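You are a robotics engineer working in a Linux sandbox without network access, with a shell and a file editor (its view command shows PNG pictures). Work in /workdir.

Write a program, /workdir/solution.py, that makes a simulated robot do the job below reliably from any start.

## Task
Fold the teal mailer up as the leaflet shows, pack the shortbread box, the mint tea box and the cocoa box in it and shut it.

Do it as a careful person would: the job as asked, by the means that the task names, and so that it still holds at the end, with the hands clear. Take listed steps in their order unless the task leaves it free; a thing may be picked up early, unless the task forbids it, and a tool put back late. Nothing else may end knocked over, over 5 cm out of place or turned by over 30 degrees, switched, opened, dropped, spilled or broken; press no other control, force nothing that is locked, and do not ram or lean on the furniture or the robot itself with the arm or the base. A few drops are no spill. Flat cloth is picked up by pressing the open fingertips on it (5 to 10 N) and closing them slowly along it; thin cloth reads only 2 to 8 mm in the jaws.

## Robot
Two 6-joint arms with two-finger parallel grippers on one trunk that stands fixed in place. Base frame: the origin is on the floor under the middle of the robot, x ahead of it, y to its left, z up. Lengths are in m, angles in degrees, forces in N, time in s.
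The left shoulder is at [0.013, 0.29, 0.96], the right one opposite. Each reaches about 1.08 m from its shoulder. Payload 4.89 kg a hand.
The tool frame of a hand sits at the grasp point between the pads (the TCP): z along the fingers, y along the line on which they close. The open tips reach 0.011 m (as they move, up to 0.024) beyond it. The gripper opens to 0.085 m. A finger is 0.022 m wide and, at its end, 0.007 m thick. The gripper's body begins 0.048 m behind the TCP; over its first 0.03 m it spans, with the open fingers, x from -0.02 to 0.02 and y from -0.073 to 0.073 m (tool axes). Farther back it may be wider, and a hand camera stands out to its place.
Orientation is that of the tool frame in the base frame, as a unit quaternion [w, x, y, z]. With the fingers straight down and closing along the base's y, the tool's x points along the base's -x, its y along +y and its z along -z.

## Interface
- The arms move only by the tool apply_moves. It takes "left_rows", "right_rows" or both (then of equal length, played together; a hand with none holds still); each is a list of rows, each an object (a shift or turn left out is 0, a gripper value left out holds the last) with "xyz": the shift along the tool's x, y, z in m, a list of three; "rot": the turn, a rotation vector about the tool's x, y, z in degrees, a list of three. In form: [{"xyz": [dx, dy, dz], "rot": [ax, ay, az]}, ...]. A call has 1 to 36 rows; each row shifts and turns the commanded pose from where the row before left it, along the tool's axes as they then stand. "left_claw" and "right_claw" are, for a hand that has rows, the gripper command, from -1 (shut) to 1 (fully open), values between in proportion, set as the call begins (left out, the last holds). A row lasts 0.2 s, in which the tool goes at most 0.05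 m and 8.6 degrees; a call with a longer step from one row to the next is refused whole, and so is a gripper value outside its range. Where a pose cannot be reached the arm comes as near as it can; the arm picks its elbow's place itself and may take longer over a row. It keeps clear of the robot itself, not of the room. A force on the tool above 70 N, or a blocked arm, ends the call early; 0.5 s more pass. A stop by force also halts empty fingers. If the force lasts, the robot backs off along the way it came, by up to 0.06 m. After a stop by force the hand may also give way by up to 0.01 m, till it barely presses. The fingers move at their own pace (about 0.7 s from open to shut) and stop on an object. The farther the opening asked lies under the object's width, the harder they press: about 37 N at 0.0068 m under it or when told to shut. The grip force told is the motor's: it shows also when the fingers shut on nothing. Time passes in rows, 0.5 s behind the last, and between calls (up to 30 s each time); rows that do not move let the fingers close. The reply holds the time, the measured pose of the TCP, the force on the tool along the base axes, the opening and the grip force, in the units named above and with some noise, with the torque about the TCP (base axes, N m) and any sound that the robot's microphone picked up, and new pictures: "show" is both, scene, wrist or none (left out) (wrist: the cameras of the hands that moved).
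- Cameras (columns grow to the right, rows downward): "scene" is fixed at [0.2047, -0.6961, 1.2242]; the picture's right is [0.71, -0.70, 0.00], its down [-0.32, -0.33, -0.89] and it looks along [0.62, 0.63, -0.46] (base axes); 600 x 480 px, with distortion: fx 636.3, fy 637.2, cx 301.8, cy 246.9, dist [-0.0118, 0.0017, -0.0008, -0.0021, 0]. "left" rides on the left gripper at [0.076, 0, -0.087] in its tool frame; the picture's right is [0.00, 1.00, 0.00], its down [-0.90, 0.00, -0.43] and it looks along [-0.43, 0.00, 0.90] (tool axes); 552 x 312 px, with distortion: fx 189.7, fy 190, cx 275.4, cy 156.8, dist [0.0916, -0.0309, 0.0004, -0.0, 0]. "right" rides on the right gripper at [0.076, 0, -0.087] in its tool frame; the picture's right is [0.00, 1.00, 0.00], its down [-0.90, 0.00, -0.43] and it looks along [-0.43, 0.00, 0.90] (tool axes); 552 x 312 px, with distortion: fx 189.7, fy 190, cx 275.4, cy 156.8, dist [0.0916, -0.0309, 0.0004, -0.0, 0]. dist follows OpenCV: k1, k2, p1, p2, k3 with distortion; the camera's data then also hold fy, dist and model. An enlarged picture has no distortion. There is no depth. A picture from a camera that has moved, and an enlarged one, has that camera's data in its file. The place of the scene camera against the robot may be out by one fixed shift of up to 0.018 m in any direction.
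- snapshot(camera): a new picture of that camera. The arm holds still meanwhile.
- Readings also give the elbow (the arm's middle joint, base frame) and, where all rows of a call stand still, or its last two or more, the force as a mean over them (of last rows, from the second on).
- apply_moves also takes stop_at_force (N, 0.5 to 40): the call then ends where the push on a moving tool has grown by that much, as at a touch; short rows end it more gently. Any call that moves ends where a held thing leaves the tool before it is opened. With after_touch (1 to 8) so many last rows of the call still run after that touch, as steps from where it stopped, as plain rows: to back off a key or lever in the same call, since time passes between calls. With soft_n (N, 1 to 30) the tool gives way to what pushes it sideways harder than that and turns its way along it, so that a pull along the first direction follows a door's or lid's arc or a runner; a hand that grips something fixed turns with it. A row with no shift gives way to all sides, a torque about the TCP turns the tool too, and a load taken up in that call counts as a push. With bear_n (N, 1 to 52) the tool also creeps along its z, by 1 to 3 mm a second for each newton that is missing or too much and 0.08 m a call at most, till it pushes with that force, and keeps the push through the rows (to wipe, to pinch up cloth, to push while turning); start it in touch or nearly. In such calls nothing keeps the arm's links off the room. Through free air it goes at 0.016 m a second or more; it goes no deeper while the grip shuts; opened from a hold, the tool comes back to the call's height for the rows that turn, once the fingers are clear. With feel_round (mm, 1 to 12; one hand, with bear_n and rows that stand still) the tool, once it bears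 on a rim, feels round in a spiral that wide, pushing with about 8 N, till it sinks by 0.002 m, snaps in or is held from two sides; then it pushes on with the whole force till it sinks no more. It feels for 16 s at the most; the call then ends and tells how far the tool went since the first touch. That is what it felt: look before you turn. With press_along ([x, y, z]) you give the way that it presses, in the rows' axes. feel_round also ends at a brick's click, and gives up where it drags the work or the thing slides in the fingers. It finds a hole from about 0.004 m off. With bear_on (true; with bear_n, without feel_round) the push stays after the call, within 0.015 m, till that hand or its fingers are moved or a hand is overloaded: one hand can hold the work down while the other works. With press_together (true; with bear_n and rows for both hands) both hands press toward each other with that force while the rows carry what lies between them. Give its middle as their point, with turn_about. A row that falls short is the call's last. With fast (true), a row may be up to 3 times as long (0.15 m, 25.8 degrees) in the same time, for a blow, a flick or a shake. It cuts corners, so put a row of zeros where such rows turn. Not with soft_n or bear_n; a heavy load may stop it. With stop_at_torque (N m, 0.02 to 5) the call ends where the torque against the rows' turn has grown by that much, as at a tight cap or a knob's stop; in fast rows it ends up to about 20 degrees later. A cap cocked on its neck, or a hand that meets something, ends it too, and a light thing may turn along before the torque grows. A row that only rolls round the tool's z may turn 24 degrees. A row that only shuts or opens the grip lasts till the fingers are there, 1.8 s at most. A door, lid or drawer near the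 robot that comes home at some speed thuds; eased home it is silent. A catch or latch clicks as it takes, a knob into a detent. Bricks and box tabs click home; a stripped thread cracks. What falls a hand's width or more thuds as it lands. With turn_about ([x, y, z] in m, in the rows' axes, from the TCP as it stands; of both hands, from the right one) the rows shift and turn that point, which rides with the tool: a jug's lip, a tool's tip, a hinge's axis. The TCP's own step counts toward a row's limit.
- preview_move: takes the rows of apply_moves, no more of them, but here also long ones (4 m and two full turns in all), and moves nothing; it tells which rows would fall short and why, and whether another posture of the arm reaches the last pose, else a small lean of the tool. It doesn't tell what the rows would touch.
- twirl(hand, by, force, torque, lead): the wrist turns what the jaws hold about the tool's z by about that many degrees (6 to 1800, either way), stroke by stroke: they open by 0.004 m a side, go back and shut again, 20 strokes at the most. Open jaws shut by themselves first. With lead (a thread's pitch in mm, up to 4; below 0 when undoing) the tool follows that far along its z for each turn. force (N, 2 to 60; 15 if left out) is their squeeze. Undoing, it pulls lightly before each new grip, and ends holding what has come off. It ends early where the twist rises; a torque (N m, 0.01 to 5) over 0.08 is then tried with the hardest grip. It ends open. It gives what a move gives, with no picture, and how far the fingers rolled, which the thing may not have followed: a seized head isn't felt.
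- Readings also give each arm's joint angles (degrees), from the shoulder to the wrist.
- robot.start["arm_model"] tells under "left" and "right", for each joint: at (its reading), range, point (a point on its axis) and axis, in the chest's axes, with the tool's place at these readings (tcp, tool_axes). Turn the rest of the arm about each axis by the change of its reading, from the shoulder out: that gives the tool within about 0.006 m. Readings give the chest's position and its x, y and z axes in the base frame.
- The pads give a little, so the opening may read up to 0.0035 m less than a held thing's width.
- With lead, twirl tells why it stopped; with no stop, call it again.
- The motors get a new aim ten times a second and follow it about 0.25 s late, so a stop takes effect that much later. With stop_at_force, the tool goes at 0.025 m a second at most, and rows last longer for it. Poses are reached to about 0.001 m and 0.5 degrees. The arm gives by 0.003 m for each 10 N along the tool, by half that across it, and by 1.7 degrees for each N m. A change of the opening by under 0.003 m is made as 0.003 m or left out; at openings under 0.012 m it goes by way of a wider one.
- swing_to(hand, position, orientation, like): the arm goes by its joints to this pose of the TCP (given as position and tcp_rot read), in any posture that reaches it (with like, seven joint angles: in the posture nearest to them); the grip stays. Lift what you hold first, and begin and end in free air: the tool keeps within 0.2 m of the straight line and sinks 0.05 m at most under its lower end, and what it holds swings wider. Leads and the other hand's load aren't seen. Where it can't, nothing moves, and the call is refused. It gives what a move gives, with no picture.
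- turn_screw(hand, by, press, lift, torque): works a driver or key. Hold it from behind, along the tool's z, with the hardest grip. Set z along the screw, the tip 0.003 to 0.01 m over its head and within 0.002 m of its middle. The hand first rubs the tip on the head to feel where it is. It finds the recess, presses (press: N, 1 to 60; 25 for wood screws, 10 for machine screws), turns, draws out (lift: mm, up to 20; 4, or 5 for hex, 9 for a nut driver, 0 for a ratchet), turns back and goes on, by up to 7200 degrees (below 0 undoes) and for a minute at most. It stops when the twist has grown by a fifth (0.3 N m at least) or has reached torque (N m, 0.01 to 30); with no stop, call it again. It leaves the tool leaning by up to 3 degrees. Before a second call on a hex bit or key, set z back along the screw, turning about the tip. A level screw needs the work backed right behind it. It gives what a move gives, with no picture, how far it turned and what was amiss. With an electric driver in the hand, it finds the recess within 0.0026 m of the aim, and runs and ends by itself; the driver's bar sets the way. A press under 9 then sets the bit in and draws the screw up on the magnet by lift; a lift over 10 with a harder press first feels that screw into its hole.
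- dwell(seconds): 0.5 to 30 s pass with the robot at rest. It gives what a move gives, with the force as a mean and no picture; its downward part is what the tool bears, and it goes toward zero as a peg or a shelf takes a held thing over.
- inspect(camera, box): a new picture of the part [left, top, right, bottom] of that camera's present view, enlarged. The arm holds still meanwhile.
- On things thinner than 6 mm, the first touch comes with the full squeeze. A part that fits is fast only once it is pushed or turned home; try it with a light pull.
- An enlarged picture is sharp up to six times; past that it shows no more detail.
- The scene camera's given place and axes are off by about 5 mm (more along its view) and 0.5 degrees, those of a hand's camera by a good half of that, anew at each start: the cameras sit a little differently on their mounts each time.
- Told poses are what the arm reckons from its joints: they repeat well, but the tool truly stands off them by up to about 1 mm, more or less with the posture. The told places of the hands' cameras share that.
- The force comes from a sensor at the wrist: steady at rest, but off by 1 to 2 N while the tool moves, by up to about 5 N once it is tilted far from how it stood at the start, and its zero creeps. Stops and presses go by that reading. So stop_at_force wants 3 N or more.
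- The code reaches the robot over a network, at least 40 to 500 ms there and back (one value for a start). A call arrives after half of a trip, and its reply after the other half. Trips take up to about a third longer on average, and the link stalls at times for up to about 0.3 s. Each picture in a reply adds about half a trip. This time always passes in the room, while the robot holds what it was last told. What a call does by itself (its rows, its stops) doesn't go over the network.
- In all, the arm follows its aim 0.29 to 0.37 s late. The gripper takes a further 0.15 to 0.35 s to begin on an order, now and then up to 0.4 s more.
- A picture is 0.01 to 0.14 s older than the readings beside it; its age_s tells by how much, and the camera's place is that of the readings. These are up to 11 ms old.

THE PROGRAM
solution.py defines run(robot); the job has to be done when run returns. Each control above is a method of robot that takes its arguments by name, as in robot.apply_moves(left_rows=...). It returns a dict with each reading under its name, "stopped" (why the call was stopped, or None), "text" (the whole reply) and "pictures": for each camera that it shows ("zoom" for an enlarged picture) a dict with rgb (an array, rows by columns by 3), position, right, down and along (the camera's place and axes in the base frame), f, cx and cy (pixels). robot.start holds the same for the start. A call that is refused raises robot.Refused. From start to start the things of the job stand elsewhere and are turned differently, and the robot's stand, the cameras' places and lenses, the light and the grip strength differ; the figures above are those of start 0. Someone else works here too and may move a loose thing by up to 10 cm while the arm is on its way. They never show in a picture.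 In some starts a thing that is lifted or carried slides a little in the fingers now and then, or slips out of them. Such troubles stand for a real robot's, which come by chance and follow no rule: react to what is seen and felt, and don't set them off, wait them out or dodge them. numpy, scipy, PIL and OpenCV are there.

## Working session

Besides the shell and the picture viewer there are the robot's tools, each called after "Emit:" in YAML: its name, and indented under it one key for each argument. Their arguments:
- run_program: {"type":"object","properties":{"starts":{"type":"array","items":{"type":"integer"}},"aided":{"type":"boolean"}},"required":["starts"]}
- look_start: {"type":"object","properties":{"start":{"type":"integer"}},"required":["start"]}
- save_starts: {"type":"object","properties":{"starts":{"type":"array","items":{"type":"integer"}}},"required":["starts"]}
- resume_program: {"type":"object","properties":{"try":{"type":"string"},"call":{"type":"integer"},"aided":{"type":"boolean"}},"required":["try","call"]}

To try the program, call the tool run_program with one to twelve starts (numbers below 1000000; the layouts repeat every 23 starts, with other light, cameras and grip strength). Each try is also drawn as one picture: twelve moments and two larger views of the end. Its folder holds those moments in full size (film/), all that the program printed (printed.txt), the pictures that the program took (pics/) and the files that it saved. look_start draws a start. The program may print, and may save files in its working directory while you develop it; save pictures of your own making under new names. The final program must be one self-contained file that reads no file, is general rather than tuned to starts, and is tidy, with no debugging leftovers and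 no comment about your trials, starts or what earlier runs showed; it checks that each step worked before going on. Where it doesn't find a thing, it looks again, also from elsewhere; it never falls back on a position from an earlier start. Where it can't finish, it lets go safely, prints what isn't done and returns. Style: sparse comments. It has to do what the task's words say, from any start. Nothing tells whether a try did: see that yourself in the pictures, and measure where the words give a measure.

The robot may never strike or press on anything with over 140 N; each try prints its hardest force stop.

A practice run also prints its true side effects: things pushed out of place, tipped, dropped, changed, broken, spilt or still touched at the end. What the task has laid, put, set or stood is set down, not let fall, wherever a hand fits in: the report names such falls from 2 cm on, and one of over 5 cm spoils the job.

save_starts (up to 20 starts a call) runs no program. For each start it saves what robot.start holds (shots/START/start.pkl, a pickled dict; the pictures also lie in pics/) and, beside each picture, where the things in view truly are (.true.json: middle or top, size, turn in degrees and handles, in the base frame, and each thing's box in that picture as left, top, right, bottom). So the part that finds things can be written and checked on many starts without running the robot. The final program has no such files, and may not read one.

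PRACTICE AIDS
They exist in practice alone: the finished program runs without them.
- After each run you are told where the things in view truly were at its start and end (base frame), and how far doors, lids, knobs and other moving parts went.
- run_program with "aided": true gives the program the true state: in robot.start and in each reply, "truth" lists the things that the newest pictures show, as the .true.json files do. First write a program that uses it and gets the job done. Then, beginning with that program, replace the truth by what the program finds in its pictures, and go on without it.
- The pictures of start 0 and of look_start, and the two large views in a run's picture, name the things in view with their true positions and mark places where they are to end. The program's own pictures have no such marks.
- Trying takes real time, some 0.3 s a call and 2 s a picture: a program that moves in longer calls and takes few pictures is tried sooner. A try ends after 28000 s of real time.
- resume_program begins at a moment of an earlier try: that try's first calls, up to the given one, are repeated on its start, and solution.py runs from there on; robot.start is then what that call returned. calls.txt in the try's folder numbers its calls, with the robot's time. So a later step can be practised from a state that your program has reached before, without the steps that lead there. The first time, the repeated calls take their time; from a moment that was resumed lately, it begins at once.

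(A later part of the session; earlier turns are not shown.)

Emit:
run_program:
  starts: [0,8,9,12,13,17]
  aided: true

```text
start 0: the program ran to its end; ended at 833 s after 336 calls; force stops 0; side effects: none; picture: runs/041_start0/film.png
truly, at the start (base frame, m): teal mailer middle [0.752, -0.072, 0.741], turned -58.0 degrees; shortbread box middle [0.738, -0.439, 0.755], turned -154.0 degrees; teal mailer inside top [0.755, -0.07, 0.743], turned -58.0 degrees; mint tea box middle [0.925, 0.242, 0.758], turned 56.0 degrees; cocoa box middle [0.814, -0.339, 0.757], turned -134.0 degrees; teal mailer left inner wall middle [0.652, 0.088, 0.741], turned to 0.0 degrees (shut 90.0, open 0.0); teal mailer left wall top middle [0.669, 0.06, 0.741], turned to 0.0 degrees (shut 90.0, open 0.0); teal mailer left front ear middle [0.616, -0.02, 0.741], turned to -0.0 degrees (shut 90.0, open 0.0); teal mailer left outer wall middle [0.686, 0.033, 0.741], turned to -0.0 degrees (shut 90.0, open 0.0); teal mailer left back ear middle [0.764, 0.073, 0.741], turned to 0.0 degrees (shut 90.0, open 0.0); teal mailer right front ear middle [0.739, -0.216, 0.741], turned to -0.0 degrees (shut 90.0, open 0.0); teal mailer front wall middle [0.677, -0.119, 0.741], turned to 0.0 degrees (shut 90.0, open 0.0); teal mailer left lid wing middle [0.846, 0.11, 0.741], turned to 0.0 degrees (shut 90.0, open 0.0); teal mailer back wall middle [0.827, -0.025, 0.741], turned to -0.0 degrees (shut 90.0, open 0.0); teal mailer right outer wall middle [0.817, -0.176, 0.741], turned to -0.0 degrees (shut 90.0, open 0.0); teal mailer right wall top middle [0.834, -0.204, 0.741], turned to 0.0 degrees (shut 90.0, open 0.0)
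truly, at the end (base frame, m): teal mailer middle [0.656, -0.044, 0.742], turned -90.0 degrees; teal mailer right wall top middle [0.657, -0.134, 0.8], turned to 94.8 degrees (shut 90.0, open 0.0); teal mailer left wall top middle [0.656, 0.047, 0.8], turned to 94.1 degrees (shut 90.0, open 0.0); teal mailer right lid wing middle [0.655, -0.123, 0.78], turned to 97.2 degrees (shut 90.0, open 0.0); teal mailer left lid wing middle [0.655, 0.036, 0.78], turned to 95.5 degrees (shut 90.0, open 0.0); teal mailer tuck flap middle [0.6, -0.044, 0.776], turned to 91.4 degrees (shut 90.0, open 0.0); teal mailer right outer wall middle [0.657, -0.137, 0.771], turned to 89.6 degrees (shut 90.0, open 0.0); teal mailer left outer wall middle [0.656, 0.05, 0.771], turned to 89.6 degrees (shut 90.0, open 0.0); teal mailer right inner wall middle [0.656, -0.13, 0.771], turned to 84.5 degrees (shut 90.0, open 0.0); teal mailer left inner wall middle [0.656, 0.043, 0.771], turned to 85.2 degrees (shut 90.0, open 0.0); teal mailer front wall middle [0.597, -0.044, 0.771], turned to 89.2 degrees (shut 90.0, open 0.0); teal mailer lid middle [0.656, -0.044, 0.801], turned to 88.2 degrees (shut 90.0, open 0.0); teal mailer back wall middle [0.714, -0.043, 0.771], turned to 91.2 degrees (shut 90.0, open 0.0)
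truly, parts that move: teal mailer left inner wall turns from 90 (shut) to 0 (open) degrees: 0 at the start, 0 to 98.9 on the way, 85.2 at the end; teal mailer left wall top turns from 90 (shut) to 0 (open) degrees: 0 at the start, 0 to 117.5 on the way, 94.1 at the end; teal mailer left front ear turns from 90 (shut) to 0 (open) degrees: -0 at the start, -73.1 to 170.1 on the way, 89.5 at the end; teal mailer left outer wall turns from 90 (shut) to 0 (open) degrees: -0 at the start, -0 to 90.6 on the way, 89.6 at the end; teal mailer left back ear turns from 90 (shut) to 0 (open) degrees: 0 at the start, -66.9 to 166.5 on the way, 89.5 at the end; teal mailer right front ear turns from 90 (shut) to 0 (open) degrees: -0 at the start, -73 to 169.6 on the way, 89.5 at the end; teal mailer front wall turns from 90 (shut) to 0 (open) degrees: 0 at the start, -0.9 to 159.4 on the way, 89.2 at the end; teal mailer left lid wing turns from 90 (shut) to 0 (open) degrees: 0 at the start, 0 to 162.1 on the way, 95.5 at the end

start 8: the program ran to its end; ended at 309 s after 129 calls; force stops 2, the hardest at 86 N; side effects: none; picture: runs/041_start8/film.png
truly, at the start (base frame, m): teal mailer middle [0.766, -0.25, 0.741], turned -62.0 degrees; shortbread box middle [0.749, -0.477, 0.755], turned 170.0 degrees; teal mailer inside top [0.769, -0.248, 0.743], turned -62.0 degrees; mint tea box middle [0.839, 0.257, 0.758], turned -38.0 degrees; cocoa box middle [0.983, -0.348, 0.757], turned 75.0 degrees; teal mailer right front ear middle [0.744, -0.393, 0.741], turned to -0.0 degrees (shut 90.0, open 0.0); teal mailer front wall middle [0.688, -0.292, 0.741], turned to 0.0 degrees (shut 90.0, open 0.0); teal mailer left inner wall middle [0.676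, -0.084, 0.741], turned to 0.0 degrees (shut 90.0, open 0.0); teal mailer left wall top middle [0.692, -0.113, 0.741], turned to 0.0 degrees (shut 90.0, open 0.0); teal mailer left front ear middle [0.634, -0.189, 0.741], turned to -0.0 degrees (shut 90.0, open 0.0); teal mailer right outer wall middle [0.824, -0.358, 0.741], turned to -0.0 degrees (shut 90.0, open 0.0); teal mailer right wall top middle [0.839, -0.387, 0.741], turned to 0.0 degrees (shut 90.0, open 0.0); teal mailer right inner wall middle [0.855, -0.416, 0.741], turned to 0.0 degrees (shut 90.0, open 0.0); teal mailer left outer wall middle [0.707, -0.142, 0.741], turned to -0.0 degrees (shut 90.0, open 0.0); teal mailer left back ear middle [0.787, -0.106, 0.741], turned to 0.0 degrees (shut 90.0, open 0.0)
truly, at the end (base frame, m): teal mailer middle [0.662, -0.057, 0.742], turned -100.0 degrees; shortbread box middle [0.749, -0.477, 0.755], turned 170.0 degrees; teal mailer inside top [0.666, -0.057, 0.743], turned -100.0 degrees; mint tea box middle [0.833, 0.38, 0.758], turned -39.0 degrees; cocoa box middle [0.936, -0.519, 0.757], turned 75.0 degrees; teal mailer right front ear middle [0.612, -0.137, 0.772], turned to 94.0 degrees (shut 90.0, open 0.0); teal mailer right lid wing middle [0.754, -0.179, 0.846], turned to 0.0 degrees (shut 90.0, open 0.0); teal mailer left front ear middle [0.643, 0.035, 0.772], turned to 96.3 degrees (shut 90.0, open 0.0); teal mailer right back ear middle [0.692, -0.151, 0.778], turned to 94.8 degrees (shut 90.0, open 0.0); teal mailer front wall middle [0.602, -0.045, 0.771], turned to 85.2 degrees (shut 90.0, open 0.0); teal mailer right outer wall middle [0.64, -0.178, 0.742], turned to 0.1 degrees (shut 90.0, open 0.0); teal mailer right wall top middle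 [0.634, -0.21, 0.742], turned to 0.0 degrees (shut 90.0, open 0.0); teal mailer left lid wing middle [0.783, 0.024, 0.851], turned to 28.3 degrees (shut 90.0, open 0.0); teal mailer right inner wall middle [0.628, -0.242, 0.742], turned to 0.0 degrees (shut 90.0, open 0.0); teal mailer lid middle [0.772, -0.077, 0.845], turned to -8.9 degrees (shut 90.0, open 0.0); teal mailer tuck flap middle [0.815, -0.085, 0.916], turned to 1.2 degrees (shut 90.0, open 0.0)
truly, parts that move: teal mailer right front ear turns from 90 (shut) to 0 (open) degrees: -0 at the start, -73.5 to 167.9 on the way, 94 at the end; teal mailer front wall turns from 90 (shut) to 0 (open) degrees: 0 at the start, -0.8 to 159.8 on the way, 85.2 at the end; teal mailer left inner wall turns from 90 (shut) to 0 (open) degrees: 0 at the start, 0 to 0 on the way, 0 at the end; teal mailer left wall top turns from 90 (shut) to 0 (open) degrees: 0 at the start, 0 to 0.3 on the way, 0.3 at the end; teal mailer left front ear turns from 90 (shut) to 0 (open) degrees: -0 at the start, -74.4 to 168.8 on the way, 96.3 at the end; teal mailer right outer wall turns from 90 (shut) to 0 (open) degrees: -0 at the start, -0 to 0.1 on the way, 0.1 at the end; teal mailer right wall top turns from 90 (shut) to 0 (open) degrees: 0 at the start, 0 to 0 on the way, 0 at the end; teal mailer right inner wall turns from 90 (shut) to 0 (open) degrees: 0 at the start, 0 to 0 on the way, 0 at the end

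start 9: the program ran to its end; ended at 403 s after 174 calls; force stops 2, the hardest at 107 N; side effects: none; picture: runs/041_start9/film.png
truly, at the start (base frame, m): teal mailer middle [0.735, -0.183, 0.741], turned 107.0 degrees; shortbread box middle [0.722, -0.429, 0.755], turned 161.0 degrees; teal mailer inside top [0.732, -0.184, 0.743], turned 107.0 degrees; mint tea box middle [0.846, 0.077, 0.758], turned -36.0 degrees; cocoa box middle [0.951, -0.381, 0.757], turned 152.0 degrees; teal mailer left lid wing middle [0.597, -0.333, 0.741], turned to 0.0 degrees (shut 90.0, open 0.0); teal mailer left back ear middle [0.686, -0.319, 0.741], turned to 0.0 degrees (shut 90.0, open 0.0); teal mailer lid middle [0.568, -0.234, 0.741], turned to -0.0 degrees (shut 90.0, open 0.0); teal mailer tuck flap middle [0.488, -0.258, 0.741], turned to -0.0 degrees (shut 90.0, open 0.0); teal mailer back wall middle [0.651, -0.208, 0.741], turned to -0.0 degrees (shut 90.0, open 0.0); teal mailer left wall top middle [0.781, -0.332, 0.741], turned to 0.0 degrees (shut 90.0, open 0.0); teal mailer left outer wall middle [0.771, -0.3, 0.741], turned to -0.0 degrees (shut 90.0, open 0.0); teal mailer left inner wall middle [0.79, -0.363, 0.741], turned to 0.0 degrees (shut 90.0, open 0.0); teal mailer right inner wall middle [0.681, -0.002, 0.741], turned to 0.0 degrees (shut 90.0, open 0.0); teal mailer right lid wing middle [0.536, -0.135, 0.741], turned to 0.0 degrees (shut 90.0, open 0.0); teal mailer right wall top middle [0.69, -0.033, 0.741], turned to 0.0 degrees (shut 90.0, open 0.0)
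truly, at the end (base frame, m): teal mailer middle [0.612, -0.05, 0.741], turned -101.0 degrees; shortbread box middle [0.685, -0.46, 0.755], turned 162.0 degrees; teal mailer inside top [0.616, -0.051, 0.743], turned -101.0 degrees; mint tea box middle [0.842, 0.38, 0.758], turned -36.0 degrees; cocoa box middle [0.885, -0.459, 0.757], turned 152.0 degrees; teal mailer right front ear middle [0.56, -0.129, 0.772], turned to 96.0 degrees (shut 90.0, open 0.0); teal mailer right lid wing middle [0.7, -0.174, 0.847], turned to 0.0 degrees (shut 90.0, open 0.0); teal mailer left front ear middle [0.594, 0.043, 0.772], turned to 94.7 degrees (shut 90.0, open 0.0); teal mailer right back ear middle [0.639, -0.146, 0.777], turned to 92.6 degrees (shut 90.0, open 0.0); teal mailer front wall middle [0.551, -0.038, 0.771], turned to 85.2 degrees (shut 90.0, open 0.0); teal mailer right outer wall middle [0.587, -0.171, 0.742], turned to 0.0 degrees (shut 90.0, open 0.0); teal mailer right wall top middle [0.581, -0.203, 0.742], turned to -0.0 degrees (shut 90.0, open 0.0); teal mailer left lid wing middle [0.731, 0.029, 0.852], turned to 29.6 degrees (shut 90.0, open 0.0); teal mailer right inner wall middle [0.575, -0.235, 0.742], turned to 0.0 degrees (shut 90.0, open 0.0); teal mailer tuck flap middle [0.76, -0.08, 0.918], turned to 1.2 degrees (shut 90.0, open 0.0); teal mailer lid middle [0.719, -0.072, 0.846], turned to -7.9 degrees (shut 90.0, open 0.0)
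truly, parts that move: teal mailer left lid wing turns from 90 (shut) to 0 (open) degrees: 0 at the start, 0 to 62 on the way, 29.6 at the end; teal mailer left back ear turns from 90 (shut) to 0 (open) degrees: 0 at the start, -63.6 to 163.9 on the way, 93.5 at the end; teal mailer lid turns from 90 (shut) to 0 (open) degrees: -0 at the start, -23.6 to 11.7 on the way, -7.9 at the end; teal mailer tuck flap turns from 90 (shut) to 0 (open) degrees: -0 at the start, -0 to 1.8 on the way, 1.2 at the end; teal mailer back wall turns from 90 (shut) to 0 (open) degrees: -0 at the start, -0.7 to 156.6 on the way, 67.9 at the end; teal mailer left wall top turns from 90 (shut) to 0 (open) degrees: 0 at the start, 0 to 0.4 on the way, 0.4 at the end; teal mailer left outer wall turns from 90 (shut) to 0 (open) degrees: -0 at the start, -0 to -0 on the way, -0 at the end; teal mailer left inner wall turns from 90 (shut) to 0 (open) degrees: 0 at the start, 0 to 0 on the way, -0 at the end

start 12: the program ran to its end; ended at 837 s after 354 calls; force stops 0; side effects: none; picture: runs/041_start12/film.png
truly, at the start (base frame, m): teal mailer middle [0.75, -0.165, 0.741], turned -2.0 degrees; shortbread box middle [0.824, -0.378, 0.755], turned -123.0 degrees; teal mailer inside top [0.75, -0.161, 0.743], turned -2.0 degrees; mint tea box middle [0.946, 0.099, 0.758], turned 71.0 degrees; cocoa box middle [1.006, -0.364, 0.757], turned -66.0 degrees; teal mailer left lid wing middle [0.653, 0.015, 0.741], turned to 0.0 degrees (shut 90.0, open 0.0); teal mailer left front ear middle [0.63, -0.248, 0.741], turned to -0.0 degrees (shut 90.0, open 0.0); teal mailer front wall middle [0.746, -0.254, 0.741], turned to 0.0 degrees (shut 90.0, open 0.0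); teal mailer tuck flap middle [0.76, 0.093, 0.741], turned to -0.0 degrees (shut 90.0, open 0.0); teal mailer left back ear middle [0.637, -0.073, 0.741], turned to 0.0 degrees (shut 90.0, open 0.0); teal mailer left outer wall middle [0.627, -0.16, 0.741], turned to -0.0 degrees (shut 90.0, open 0.0); teal mailer left wall top middle [0.594, -0.159, 0.741], turned to -0.0 degrees (shut 90.0, open 0.0); teal mailer lid middle [0.757, 0.01, 0.741], turned to -0.0 degrees (shut 90.0, open 0.0); teal mailer left inner wall middle [0.562, -0.158, 0.741], turned to -0.0 degrees (shut 90.0, open 0.0); teal mailer right front ear middle [0.862, -0.257, 0.741], turned to -0.0 degrees (shut 90.0, open 0.0); teal mailer back wall middle [0.753, -0.077, 0.741], turned to -0.0 degrees (shut 90.0, open 0.0)
truly, at the end (base frame, m): teal mailer middle [0.648, -0.045, 0.741], turned -89.0 degrees; teal mailer right wall top middle [0.65, -0.135, 0.8], turned to 93.6 degrees (shut 90.0, open 0.0); teal mailer left wall top middle [0.647, 0.045, 0.8], turned to 93.8 degrees (shut 90.0, open 0.0); teal mailer right lid wing middle [0.649, -0.125, 0.78], turned to 94.6 degrees (shut 90.0, open 0.0); teal mailer left lid wing middle [0.646, 0.034, 0.78], turned to 97.7 degrees (shut 90.0, open 0.0); teal mailer tuck flap middle [0.592, -0.046, 0.777], turned to 91.8 degrees (shut 90.0, open 0.0); teal mailer right outer wall middle [0.65, -0.138, 0.771], turned to 89.6 degrees (shut 90.0, open 0.0); teal mailer left outer wall middle [0.647, 0.049, 0.771], turned to 89.6 degrees (shut 90.0, open 0.0); teal mailer front wall middle [0.589, -0.046, 0.771], turned to 89.2 degrees (shut 90.0, open 0.0); teal mailer lid middle [0.649, -0.045, 0.802], turned to 87.7 degrees (shut 90.0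, open 0.0)
truly, parts that move: teal mailer left lid wing turns from 90 (shut) to 0 (open) degrees: 0 at the start, 0 to 165.8 on the way, 97.7 at the end; teal mailer left front ear turns from 90 (shut) to 0 (open) degrees: -0 at the start, -73.4 to 170.2 on the way, 90 at the end; teal mailer front wall turns from 90 (shut) to 0 (open) degrees: 0 at the start, -0.7 to 159.5 on the way, 89.2 at the end; teal mailer tuck flap turns from 90 (shut) to 0 (open) degrees: -0 at the start, -1.2 to 109.9 on the way, 91.8 at the end; teal mailer left back ear turns from 90 (shut) to 0 (open) degrees: 0 at the start, -70.6 to 165.8 on the way, 90 at the end; teal mailer left outer wall turns from 90 (shut) to 0 (open) degrees: -0 at the start, -0 to 90.6 on the way, 89.6 at the end; teal mailer left wall top turns from 90 (shut) to 0 (open) degrees: -0 at the start, -0 to 116.1 on the way, 93.8 at the end; teal mailer lid turns from 90 (shut) to 0 (open) degrees: -0 at the start, -26.8 to 87.7 on the way, 87.7 at the end

start 13: the program ran to its end; ended at 904 s after 351 calls; force stops 0; side effects: none; picture: runs/041_start13/film.png
truly, at the start (base frame, m): teal mailer middle [0.84, -0.057, 0.741], turned 89.0 degrees; shortbread box middle [0.925, -0.351, 0.755], turned 73.0 degrees; teal mailer inside top [0.836, -0.057, 0.743], turned 89.0 degrees; mint tea box middle [1.001, 0.193, 0.758], turned -64.0 degrees; cocoa box middle [0.665, -0.282, 0.757], turned -165.0 degrees; teal mailer right lid wing middle [0.665, 0.05, 0.741], turned to 0.0 degrees (shut 90.0, open 0.0); teal mailer right back ear middle [0.755, 0.06, 0.741], turned to 0.0 degrees (shut 90.0, open 0.0); teal mailer tuck flap middle [0.581, -0.053, 0.741], turned to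 -0.0 degrees (shut 90.0, open 0.0); teal mailer lid middle [0.665, -0.054, 0.741], turned to -0.0 degrees (shut 90.0, open 0.0); teal mailer back wall middle [0.751, -0.056, 0.741], turned to -0.0 degrees (shut 90.0, open 0.0); teal mailer right wall top middle [0.843, 0.099, 0.741], turned to 0.0 degrees (shut 90.0, open 0.0); teal mailer left lid wing middle [0.662, -0.158, 0.741], turned to 0.0 degrees (shut 90.0, open 0.0); teal mailer right inner wall middle [0.844, 0.131, 0.741], turned to 0.0 degrees (shut 90.0, open 0.0); teal mailer right outer wall middle [0.842, 0.066, 0.741], turned to -0.0 degrees (shut 90.0, open 0.0); teal mailer left back ear middle [0.751, -0.172, 0.741], turned to 0.0 degrees (shut 90.0, open 0.0); teal mailer right front ear middle [0.929, 0.057, 0.741], turned to -0.0 degrees (shut 90.0, open 0.0)
truly, at the end (base frame, m): teal mailer middle [0.659, -0.045, 0.741], turned -89.0 degrees; shortbread box middle [0.662, -0.094, 0.758], turned 1.0 degrees; mint tea box middle [0.661, 0.002, 0.761], turned 1.0 degrees; cocoa box middle [0.653, -0.046, 0.76], turned 1.0 degrees; teal mailer right wall top middle [0.661, -0.135, 0.8], turned to 94.6 degrees (shut 90.0, open 0.0); teal mailer left wall top middle [0.657, 0.045, 0.8], turned to 94.3 degrees (shut 90.0, open 0.0); teal mailer tuck flap middle [0.603, -0.046, 0.79], turned to 97.0 degrees (shut 90.0, open 0.0); teal mailer right lid wing middle [0.658, -0.125, 0.787], turned to 96.1 degrees (shut 90.0, open 0.0); teal mailer left lid wing middle [0.655, 0.035, 0.787], turned to 95.5 degrees (shut 90.0, open 0.0); teal mailer lid middle [0.66, -0.045, 0.808], turned to 81.3 degrees (shut 90.0, open 0.0); teal mailer front wall middle [0.6, -0.046, 0.771], turned to 89.4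 degrees (shut 90.0, open 0.0); teal mailer right outer wall middle [0.661, -0.139, 0.771], turned to 89.6 degrees (shut 90.0, open 0.0); teal mailer left outer wall middle [0.657, 0.048, 0.771], turned to 89.6 degrees (shut 90.0, open 0.0)
truly, parts that move: teal mailer right lid wing turns from 90 (shut) to 0 (open) degrees: 0 at the start, 0 to 164.2 on the way, 96.1 at the end; teal mailer right back ear turns from 90 (shut) to 0 (open) degrees: 0 at the start, -62.8 to 170.4 on the way, 89.5 at the end; teal mailer tuck flap turns from 90 (shut) to 0 (open) degrees: -0 at the start, -1.3 to 111.6 on the way, 97 at the end; teal mailer lid turns from 90 (shut) to 0 (open) degrees: -0 at the start, -34.8 to 81.5 on the way, 81.3 at the end; teal mailer back wall turns from 90 (shut) to 0 (open) degrees: -0 at the start, -0.6 to 156.3 on the way, 91.1 at the end; teal mailer right wall top turns from 90 (shut) to 0 (open) degrees: 0 at the start, 0 to 114.8 on the way, 94.6 at the end; teal mailer left lid wing turns from 90 (shut) to 0 (open) degrees: 0 at the start, 0 to 161.9 on the way, 95.5 at the end; teal mailer right inner wall turns from 90 (shut) to 0 (open) degrees: 0 at the start, 0 to 101.6 on the way, 85.2 at the end

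start 17: the program ran to its end; ended at 367 s after 163 calls; force stops 2, the hardest at 94 N; side effects: none; picture: runs/041_start17/film.png
truly, at the start (base frame, m): teal mailer middle [0.8, -0.004, 0.741], turned 146.0 degrees; shortbread box middle [0.927, -0.258, 0.755], turned 99.0 degrees; teal mailer inside top [0.798, -0.007, 0.743], turned 146.0 degrees; mint tea box middle [0.896, 0.199, 0.758], turned 1.0 degrees; cocoa box middle [0.798, -0.326, 0.757], turned -37.0 degrees; teal mailer tuck flap middle [0.657, -0.22, 0.741], turned to -0.0 degrees (shut 90.0, open 0.0); teal mailer lid middle [0.703, -0.15, 0.741], turned to -0.0 degrees (shut 90.0, open 0.0); teal mailer right lid wing middle [0.616, -0.094, 0.741], turned to 0.0 degrees (shut 90.0, open 0.0); teal mailer left lid wing middle [0.789, -0.208, 0.741], turned to 0.0 degrees (shut 90.0, open 0.0); teal mailer right inner wall middle [0.643, 0.1, 0.741], turned to 0.0 degrees (shut 90.0, open 0.0); teal mailer right wall top middle [0.67, 0.082, 0.741], turned to 0.0 degrees (shut 90.0, open 0.0); teal mailer right outer wall middle [0.697, 0.064, 0.741], turned to -0.0 degrees (shut 90.0, open 0.0); teal mailer right front ear middle [0.751, 0.133, 0.741], turned to -0.0 degrees (shut 90.0, open 0.0); teal mailer back wall middle [0.751, -0.078, 0.741], turned to -0.0 degrees (shut 90.0, open 0.0); teal mailer right back ear middle [0.655, -0.012, 0.741], turned to 0.0 degrees (shut 90.0, open 0.0); teal mailer left back ear middle [0.848, -0.141, 0.741], turned to 0.0 degrees (shut 90.0, open 0.0)
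truly, at the end (base frame, m): teal mailer middle [0.61, -0.051, 0.742], turned -103.0 degrees; shortbread box middle [0.882, -0.584, 0.755], turned 99.0 degrees; teal mailer inside top [0.614, -0.052, 0.743], turned -103.0 degrees; mint tea box middle [0.885, 0.378, 0.758], turned 2.0 degrees; cocoa box middle [0.801, -0.462, 0.757], turned -37.0 degrees; teal mailer right front ear middle [0.556, -0.129, 0.772], turned to 94.6 degrees (shut 90.0, open 0.0); teal mailer right lid wing middle [0.698, -0.178, 0.845], turned to 0.0 degrees (shut 90.0, open 0.0); teal mailer left front ear middle [0.595, 0.042, 0.772], turned to 94.5 degrees (shut 90.0, open 0.0); teal mailer right back ear middle [0.635, -0.148, 0.778], turned to 93.3 degrees (shut 90.0, open 0.0); teal mailer front wall middle [0.55, -0.038, 0.771], turned to 85.0 degrees (shut 90.0, open 0.0); teal mailer right outer wall middle [0.583, -0.171, 0.742], turned to 0.0 degrees (shut 90.0, open 0.0); teal mailer right wall top middle [0.576, -0.203, 0.742], turned to -0.0 degrees (shut 90.0, open 0.0); teal mailer right inner wall middle [0.568, -0.235, 0.742], turned to -0.0 degrees (shut 90.0, open 0.0); teal mailer lid middle [0.72, -0.077, 0.844], turned to -10.0 degrees (shut 90.0, open 0.0); teal mailer tuck flap middle [0.763, -0.086, 0.915], turned to 1.2 degrees (shut 90.0, open 0.0); teal mailer left lid wing middle [0.736, 0.024, 0.85], turned to 22.9 degrees (shut 90.0, open 0.0)
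truly, parts that move: teal mailer tuck flap turns from 90 (shut) to 0 (open) degrees: -0 at the start, -0 to 1.8 on the way, 1.2 at the end; teal mailer lid turns from 90 (shut) to 0 (open) degrees: -0 at the start, -26.1 to 11.7 on the way, -10 at the end; teal mailer right lid wing turns from 90 (shut) to 0 (open) degrees: 0 at the start, 0 to 0 on the way, 0 at the end; teal mailer left lid wing turns from 90 (shut) to 0 (open) degrees: 0 at the start, 0 to 45.2 on the way, 22.9 at the end; teal mailer right inner wall turns from 90 (shut) to 0 (open) degrees: 0 at the start, 0 to 0 on the way, -0 at the end; teal mailer right wall top turns from 90 (shut) to 0 (open) degrees: 0 at the start, 0 to 0 on the way, -0 at the end; teal mailer right outer wall turns from 90 (shut) to 0 (open) degrees: -0 at the start, -0 to 0.1 on the way, 0 at the end; teal mailer right front ear turns from 90 (shut) to 0 (open) degrees: -0 at the start, -73.7 to 169.4 on the way, 94.6 at the end
```

```bash
cd /workdir; for s in 8 9 17; do echo == $s; grep -vE "gripped|carried|set down| q " runs/041_start$s/log.txt | tail -12 | cut -c1-230; done; for s in 0 12 13; do echo == $s; grep -E "cage|slid  " runs/041_start$s/log.txt | cut -c1-110 | tr '\n' ';'; echo; grep -E "PROBLEM|MISSED|FAILED|DONE|squeezed|slip|blocked|middle|packed|straight" runs/041_start$s/log.txt | cut -c1-150;  grep -A12 "leaned" runs/041_start$s/log.txt | grep locate | cut -c1-150; tail -9 runs/041_start$s/log.txt | cut -c1-150; done
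```

```text
== 8
 245.1 . ear over    L [ 4. -3.  2.] 0 R [ 1. -5. 30.] 21
 248.9 . ear         L [ 4. -3.  2.] 0 R [ 1. -5. 31.] 21
 254.2 . straight    L [ 3. -3.  2.] 0 R [10. -3. 31.] 22
 262.0 . straight    L [ 5. -3.  2.] 0 R [10. -1. 30.] 22
 274.6 locate      [660.1, -51.3, -100.6] err [0.1, 0.7, 0.4] lbe=93/93 bw=66 lfe=94/96 fw=89/85 0.91
 285.1 PROBLEM     the top of the left wall stopped in row 9 (left hand): the force on the tool passed its limit at 80 N (the readings are from after the stop); the commanded pose is now the measured one
 292.4 locate      [661.7, -53.6, -100.5] err [0.7, 0.4, 0.5] lwt=-0 0.91
 292.4 MISSED      the top of the left wall
 301.9 PROBLEM     the top of the left wall stopped in row 9 (left hand): the force on the tool passed its limit at 86 N (the readings are from after the stop); the commanded pose is now the measured one
 309.0 locate      [662.7, -55.9, -100.3] err [0.7, 1.1, -0.3] fw=93/85 0.91
 309.0 MISSED      the top of the left wall
FAILED the top of the left wall did not stay folded
== 9
 352.4 . straight    L [-1.  0. -2.] 0 R [ 8.  1. 29.] 21
 363.3 locate      [610.4, -45.9, -101.6] err [-0.6, 1.1, 0.4] l=22/-8 lbe=93/93 bw=70 lfe=94/94 fw=89/85 0.69
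 363.3 locate      [645.6, -53.5, -101.3] err [34.6, -6.5, 0.7] l=-50/-8 bw=105 lfe=-40/94 0.4
 367.6 locate      [610.3, -46.2, -101.7] err [-0.7, 0.8, 0.3] l=15/-8 bw=65 lfe=94/94 fw=74 0.6
 367.6 locate      [610.2, -45.5, -101.6] err [-0.8, 1.5, 0.4] l=-6/-8 fw=87 0.82
 378.3 PROBLEM     the top of the left wall stopped in row 11 (left hand): the force on the tool passed its limit at 107 N (the readings are from after the stop); the commanded pose is now the measured one
 385.7 locate      [610.5, -46.8, -101.4] err [-0.5, 1.2, -0.4] lwt=-1 0.91
 385.7 MISSED      the top of the left wall
 395.4 PROBLEM     the top of the left wall stopped in row 9 (left hand): the force on the tool passed its limit at 88 N (the readings are from after the stop); the commanded pose is now the measured one
 402.7 locate      [611.7, -49.1, -101.3] err [-0.3, 0.9, -0.3] fw=90/85 0.91
 402.7 MISSED      the top of the left wall
FAILED the top of the left wall did not stay folded
== 17
 308.2 . ear over    L [-2. -1. -1.] 0 R [ 1. -4. 30.] 20
 311.9 . ear         L [ 1. -1. -2.] 0 R [ 2. -4. 30.] 20
 317.1 . straight    L [-1. -0. -2.] 0 R [11. -1. 31.] 22
 324.1 . straight    L [-0. -1. -2.] 0 R [11. -1. 31.] 22
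 334.5 locate      [610.7, -46.6, -103.3] err [-0.3, 0.4, -0.3] lbe=96/94 bw=65 lfe=94/94 fw=89/85 0.9
 343.6 PROBLEM     the top of the left wall stopped in row 9 (left hand): the force on the tool passed its limit at 94 N (the readings are from after the stop); the commanded pose is now the measured one
 350.7 locate      [610.6, -48.6, -103.1] err [0.6, 1.4, -0.1] lwt=-1 0.9
 350.7 MISSED      the top of the left wall
 359.6 PROBLEM     the top of the left wall stopped in row 9 (left hand): the force on the tool passed its limit at 70 N (the readings are from after the stop); the commanded pose is now the measured one
 366.7 locate      [610.2, -50.6, -102.9] err [0.2, 0.4, 0.1] fw=94/85 0.91
 366.7 MISSED      the top of the left wall
FAILED the top of the left wall did not stay folded
== 0
  50.2 cage        25.75 25;  59.1 slid        [-2.7, -1.3, 4.1] [1.5, -0.7, 2.3] stopped in row 2 (left hand): the force on the tool chan;  63.8 cage        25.75 25;  82.7 slid        [4.1, -0.1, 6.3] [-0.3, 0.5, -0.8] None;  87.0 cage        2.75 2;  95.4 slid        [-0.2, -0.1, 0.5] [1.8, -0.3, 3.8] None;
 279.8 . straight    L [-5.  9.  1.] 0 R [  3. -15.  31.] 20
 288.6 . straight    L [  1. -10.   3.] 0 R [ 3. -4. 29.] 20
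 380.2 . squeezed    L [-2.  1. -1.] 9 R [ 1. -5. 39.] 21
 485.8 . squeezed    L [ 1. -7. 38.] 21 R [ 4. -2.  1.] 9
 674.9 slip        [0.0, 0.0, 0.0] 0.96
 700.1 packed      [48.1, 3.2, 18.0] 0 tilt 0 shortbread [np.float32(0.52)]
 719.3 slip        [0.0, 0.0, 0.0] 0.96
 745.5 packed      [-46.9, 3.8, 21.0] 0 tilt 0 mint tea [np.float32(0.54), np.float32(0.51)]
 745.5 middle      1.03
 764.8 slip        [0.0, 0.0, 0.0] 0.97
 783.4 packed      [1.9, -6.0, 20.0] 0 tilt 0 cocoa [np.float32(0.63), np.float32(0.47), np.float32(0.63)]
DONE
 571.8 locate      [657.2, -42.1, -89.3] err [1.2, -0.1, 0.7] l=-17 tf=53/53 0.9
 613.7 locate      [657.9, -42.3, -89.4] err [1.9, -0.3, 0.6] l=-20 bw=90 rlw=97/97 0.93
 796.7 . lid 60      L [ 1. -4. 24.] 20 R [2. 1. 2.] 64
 798.6 . lid 42      L [ 0. -4. 24.] 20 R [1. 1. 3.] 64
 802.9 . lid off     L [-0. -4. 24.] 20 R [1. 1. 1.] 64
 809.0 . wedged      L [ 0. -3. 24.] 20 R [ 2. -3.  3.] 64
 810.9 . entered     L [ 0. -4. 24.] 20 R [ 0. -3.  5.] 65
 813.1 . down        L [ 0. -3. 24.] 20 R [1. 1. 4.] 64
 822.4 . released    L [ 0. -3. 24.] 20 R [ 1. -1.  1.] 64
 832.4 locate      [657.9, -44.0, -89.5] err [1.9, 0.0, 0.5] l=93 lfe=93/90 tf=91/91 0.95
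DONE
== 12
  65.2 cage        43.5 43;  73.6 slid        [-2.3, 0.8, 2.9] [-0.8, 0.9, 3.2] stopped in row 2 (left hand): the force on the tool chang;  78.2 cage        43.5 43;  97.6 slid        [-1.1, 0.0, 1.0] [0.0, 0.0, 1.3] stopped in row 28 (left hand): the force on the tool chang; 101.4 cage        19.5 19; 115.5 slid        [0.1, -0.5, -0.1] [2.8, 0.6, 2.7] None; 119.5 cage        2.75 2; 127.3 slid        [2.1, -0.9, 3.2] [-0.2, -0.3, 0.5] None;
 302.9 . straight    L [-5. 10. -1.] 0 R [  2. -14.  32.] 20
 309.9 . straight    L [-2. -7.  2.] 0 R [ 2. -2. 29.] 21
 393.0 . squeezed    L [-5. -2. 10.] 9 R [ 0. -2. 38.] 21
 491.6 . squeezed    L [ 2. -5. 40.] 22 R [-6.  0.  1.] 9
 678.8 slip        [0.0, 0.0, 0.0] 0.95
 704.6 packed      [48.0, 2.2, 18.0] 0 tilt 0 shortbread [np.float32(0.48)]
 724.2 slip        [0.0, 0.0, 3.5] 0.96
 749.2 packed      [-46.0, 1.8, 21.0] 0 tilt 0 mint tea [np.float32(0.49), np.float32(0.53)]
 749.2 middle      1.47
 769.5 slip        [0.0, 0.0, 0.0] 0.97
 787.5 packed      [2.8, -9.1, 20.0] 0 tilt 0 cocoa [np.float32(0.56), np.float32(0.45), np.float32(0.63)]
DONE
 575.9 locate      [649.3, -42.4, -89.1] err [0.3, -1.4, -0.1] l=-17 tf=50/50 0.96
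 618.3 locate      [649.6, -42.4, -89.3] err [0.6, -1.4, -0.3] l=-21 rlw=95/95 0.96
 800.4 . lid 60      L [ 1. -4. 24.] 21 R [0. 2. 1.] 64
 802.2 . lid 42      L [ 1. -4. 24.] 21 R [0. 2. 1.] 64
 806.4 . lid off     L [ 0. -4. 24.] 21 R [ 0. -1.  0.] 64
 812.4 . wedged      L [ 0. -4. 25.] 21 R [-1. -3.  2.] 65
 814.2 . entered     L [ 1. -3. 24.] 21 R [-1. -2.  4.] 66
 817.5 . down        L [ 0. -4. 24.] 21 R [0. 1. 3.] 65
 826.6 . released    L [ 1. -3. 24.] 21 R [-0. -0. -0.] 64
 836.7 locate      [648.6, -45.7, -89.1] err [0.6, -0.7, -0.1] l=93 rfe=93/90 lfe=93/90 tf=91/92 0.95
DONE
== 13
  71.3 cage        50.25 74; 102.0 slid        [0.1, -0.5, 0.3] [-1.5, 2.1, 2.2] None; 106.8 cage        35.0 35; 130.0 slid        [0.4, -0.1, 0.1] [2.3, 0.3, 2.3] None; 134.6 cage        2.75 2; 142.8 slid        [4.5, -1.1, 7.0] [-0.2, 0.0, -0.7] None;
 326.7 . straight    L [-6. 11. -2.] 0 R [  2. -15.  31.] 20
 336.4 . straight    L [-2. -6.  2.] 0 R [ 3. -2. 32.] 13
 430.7 . squeezed    L [-3. -1.  2.] 9 R [ 1. -5. 39.] 21
 542.0 . squeezed    L [-2. -7. 42.] 20 R [-5.  0.  0.] 10
 739.9 slip        [0.0, 0.0, 0.0] 0.96
 765.5 packed      [48.0, 2.2, 18.0] 0 tilt 0 shortbread [np.float32(0.69)]
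 784.9 slip        [0.0, 0.0, 0.0] 0.95
 810.7 packed      [-47.0, 1.8, 21.0] 0 tilt 0 mint tea [np.float32(0.68), np.float32(0.6)]
 810.7 middle      -0.61
 834.3 slip        [0.0, 0.0, 0.0] 0.96
 853.0 packed      [0.9, -6.0, 20.0] 0 tilt 0 cocoa [np.float32(0.7), np.float32(0.58), np.float32(0.68)]
DONE
 627.6 locate      [661.2, -44.5, -88.7] err [2.2, -0.5, 0.3] l=-19 tf=54/54 0.93
 671.1 locate      [661.2, -44.7, -88.9] err [2.2, -0.7, 0.1] l=-23 bw=90 rlw=96/97 0.93
 866.3 . lid 60      L [-1. -4. 26.] 21 R [1. 3. 2.] 64
 868.2 . lid 42      L [-1. -4. 26.] 21 R [2. 2. 2.] 64
 872.6 . lid off     L [-1. -4. 26.] 21 R [ 2. -0. -3.] 64
 878.7 . wedged      L [-1. -3. 25.] 21 R [ 1. -2.  4.] 65
 880.9 . entered     L [-1. -3. 25.] 21 R [-0.  1.  5.] 66
 883.8 . down        L [-1. -4. 26.] 21 R [1. 2. 1.] 64 stopped in row 3 (right hand): the held thing left the tool; the commanded pose is now the mea
 892.8 . released    L [-1. -3. 25.] 21 R [ 1.  0. -1.] 64
 903.0 locate      [661.8, -46.2, -88.7] err [2.8, -1.2, 0.3] l=93/81 lfe=93/90 tf=91/97 0.87
DONE
```

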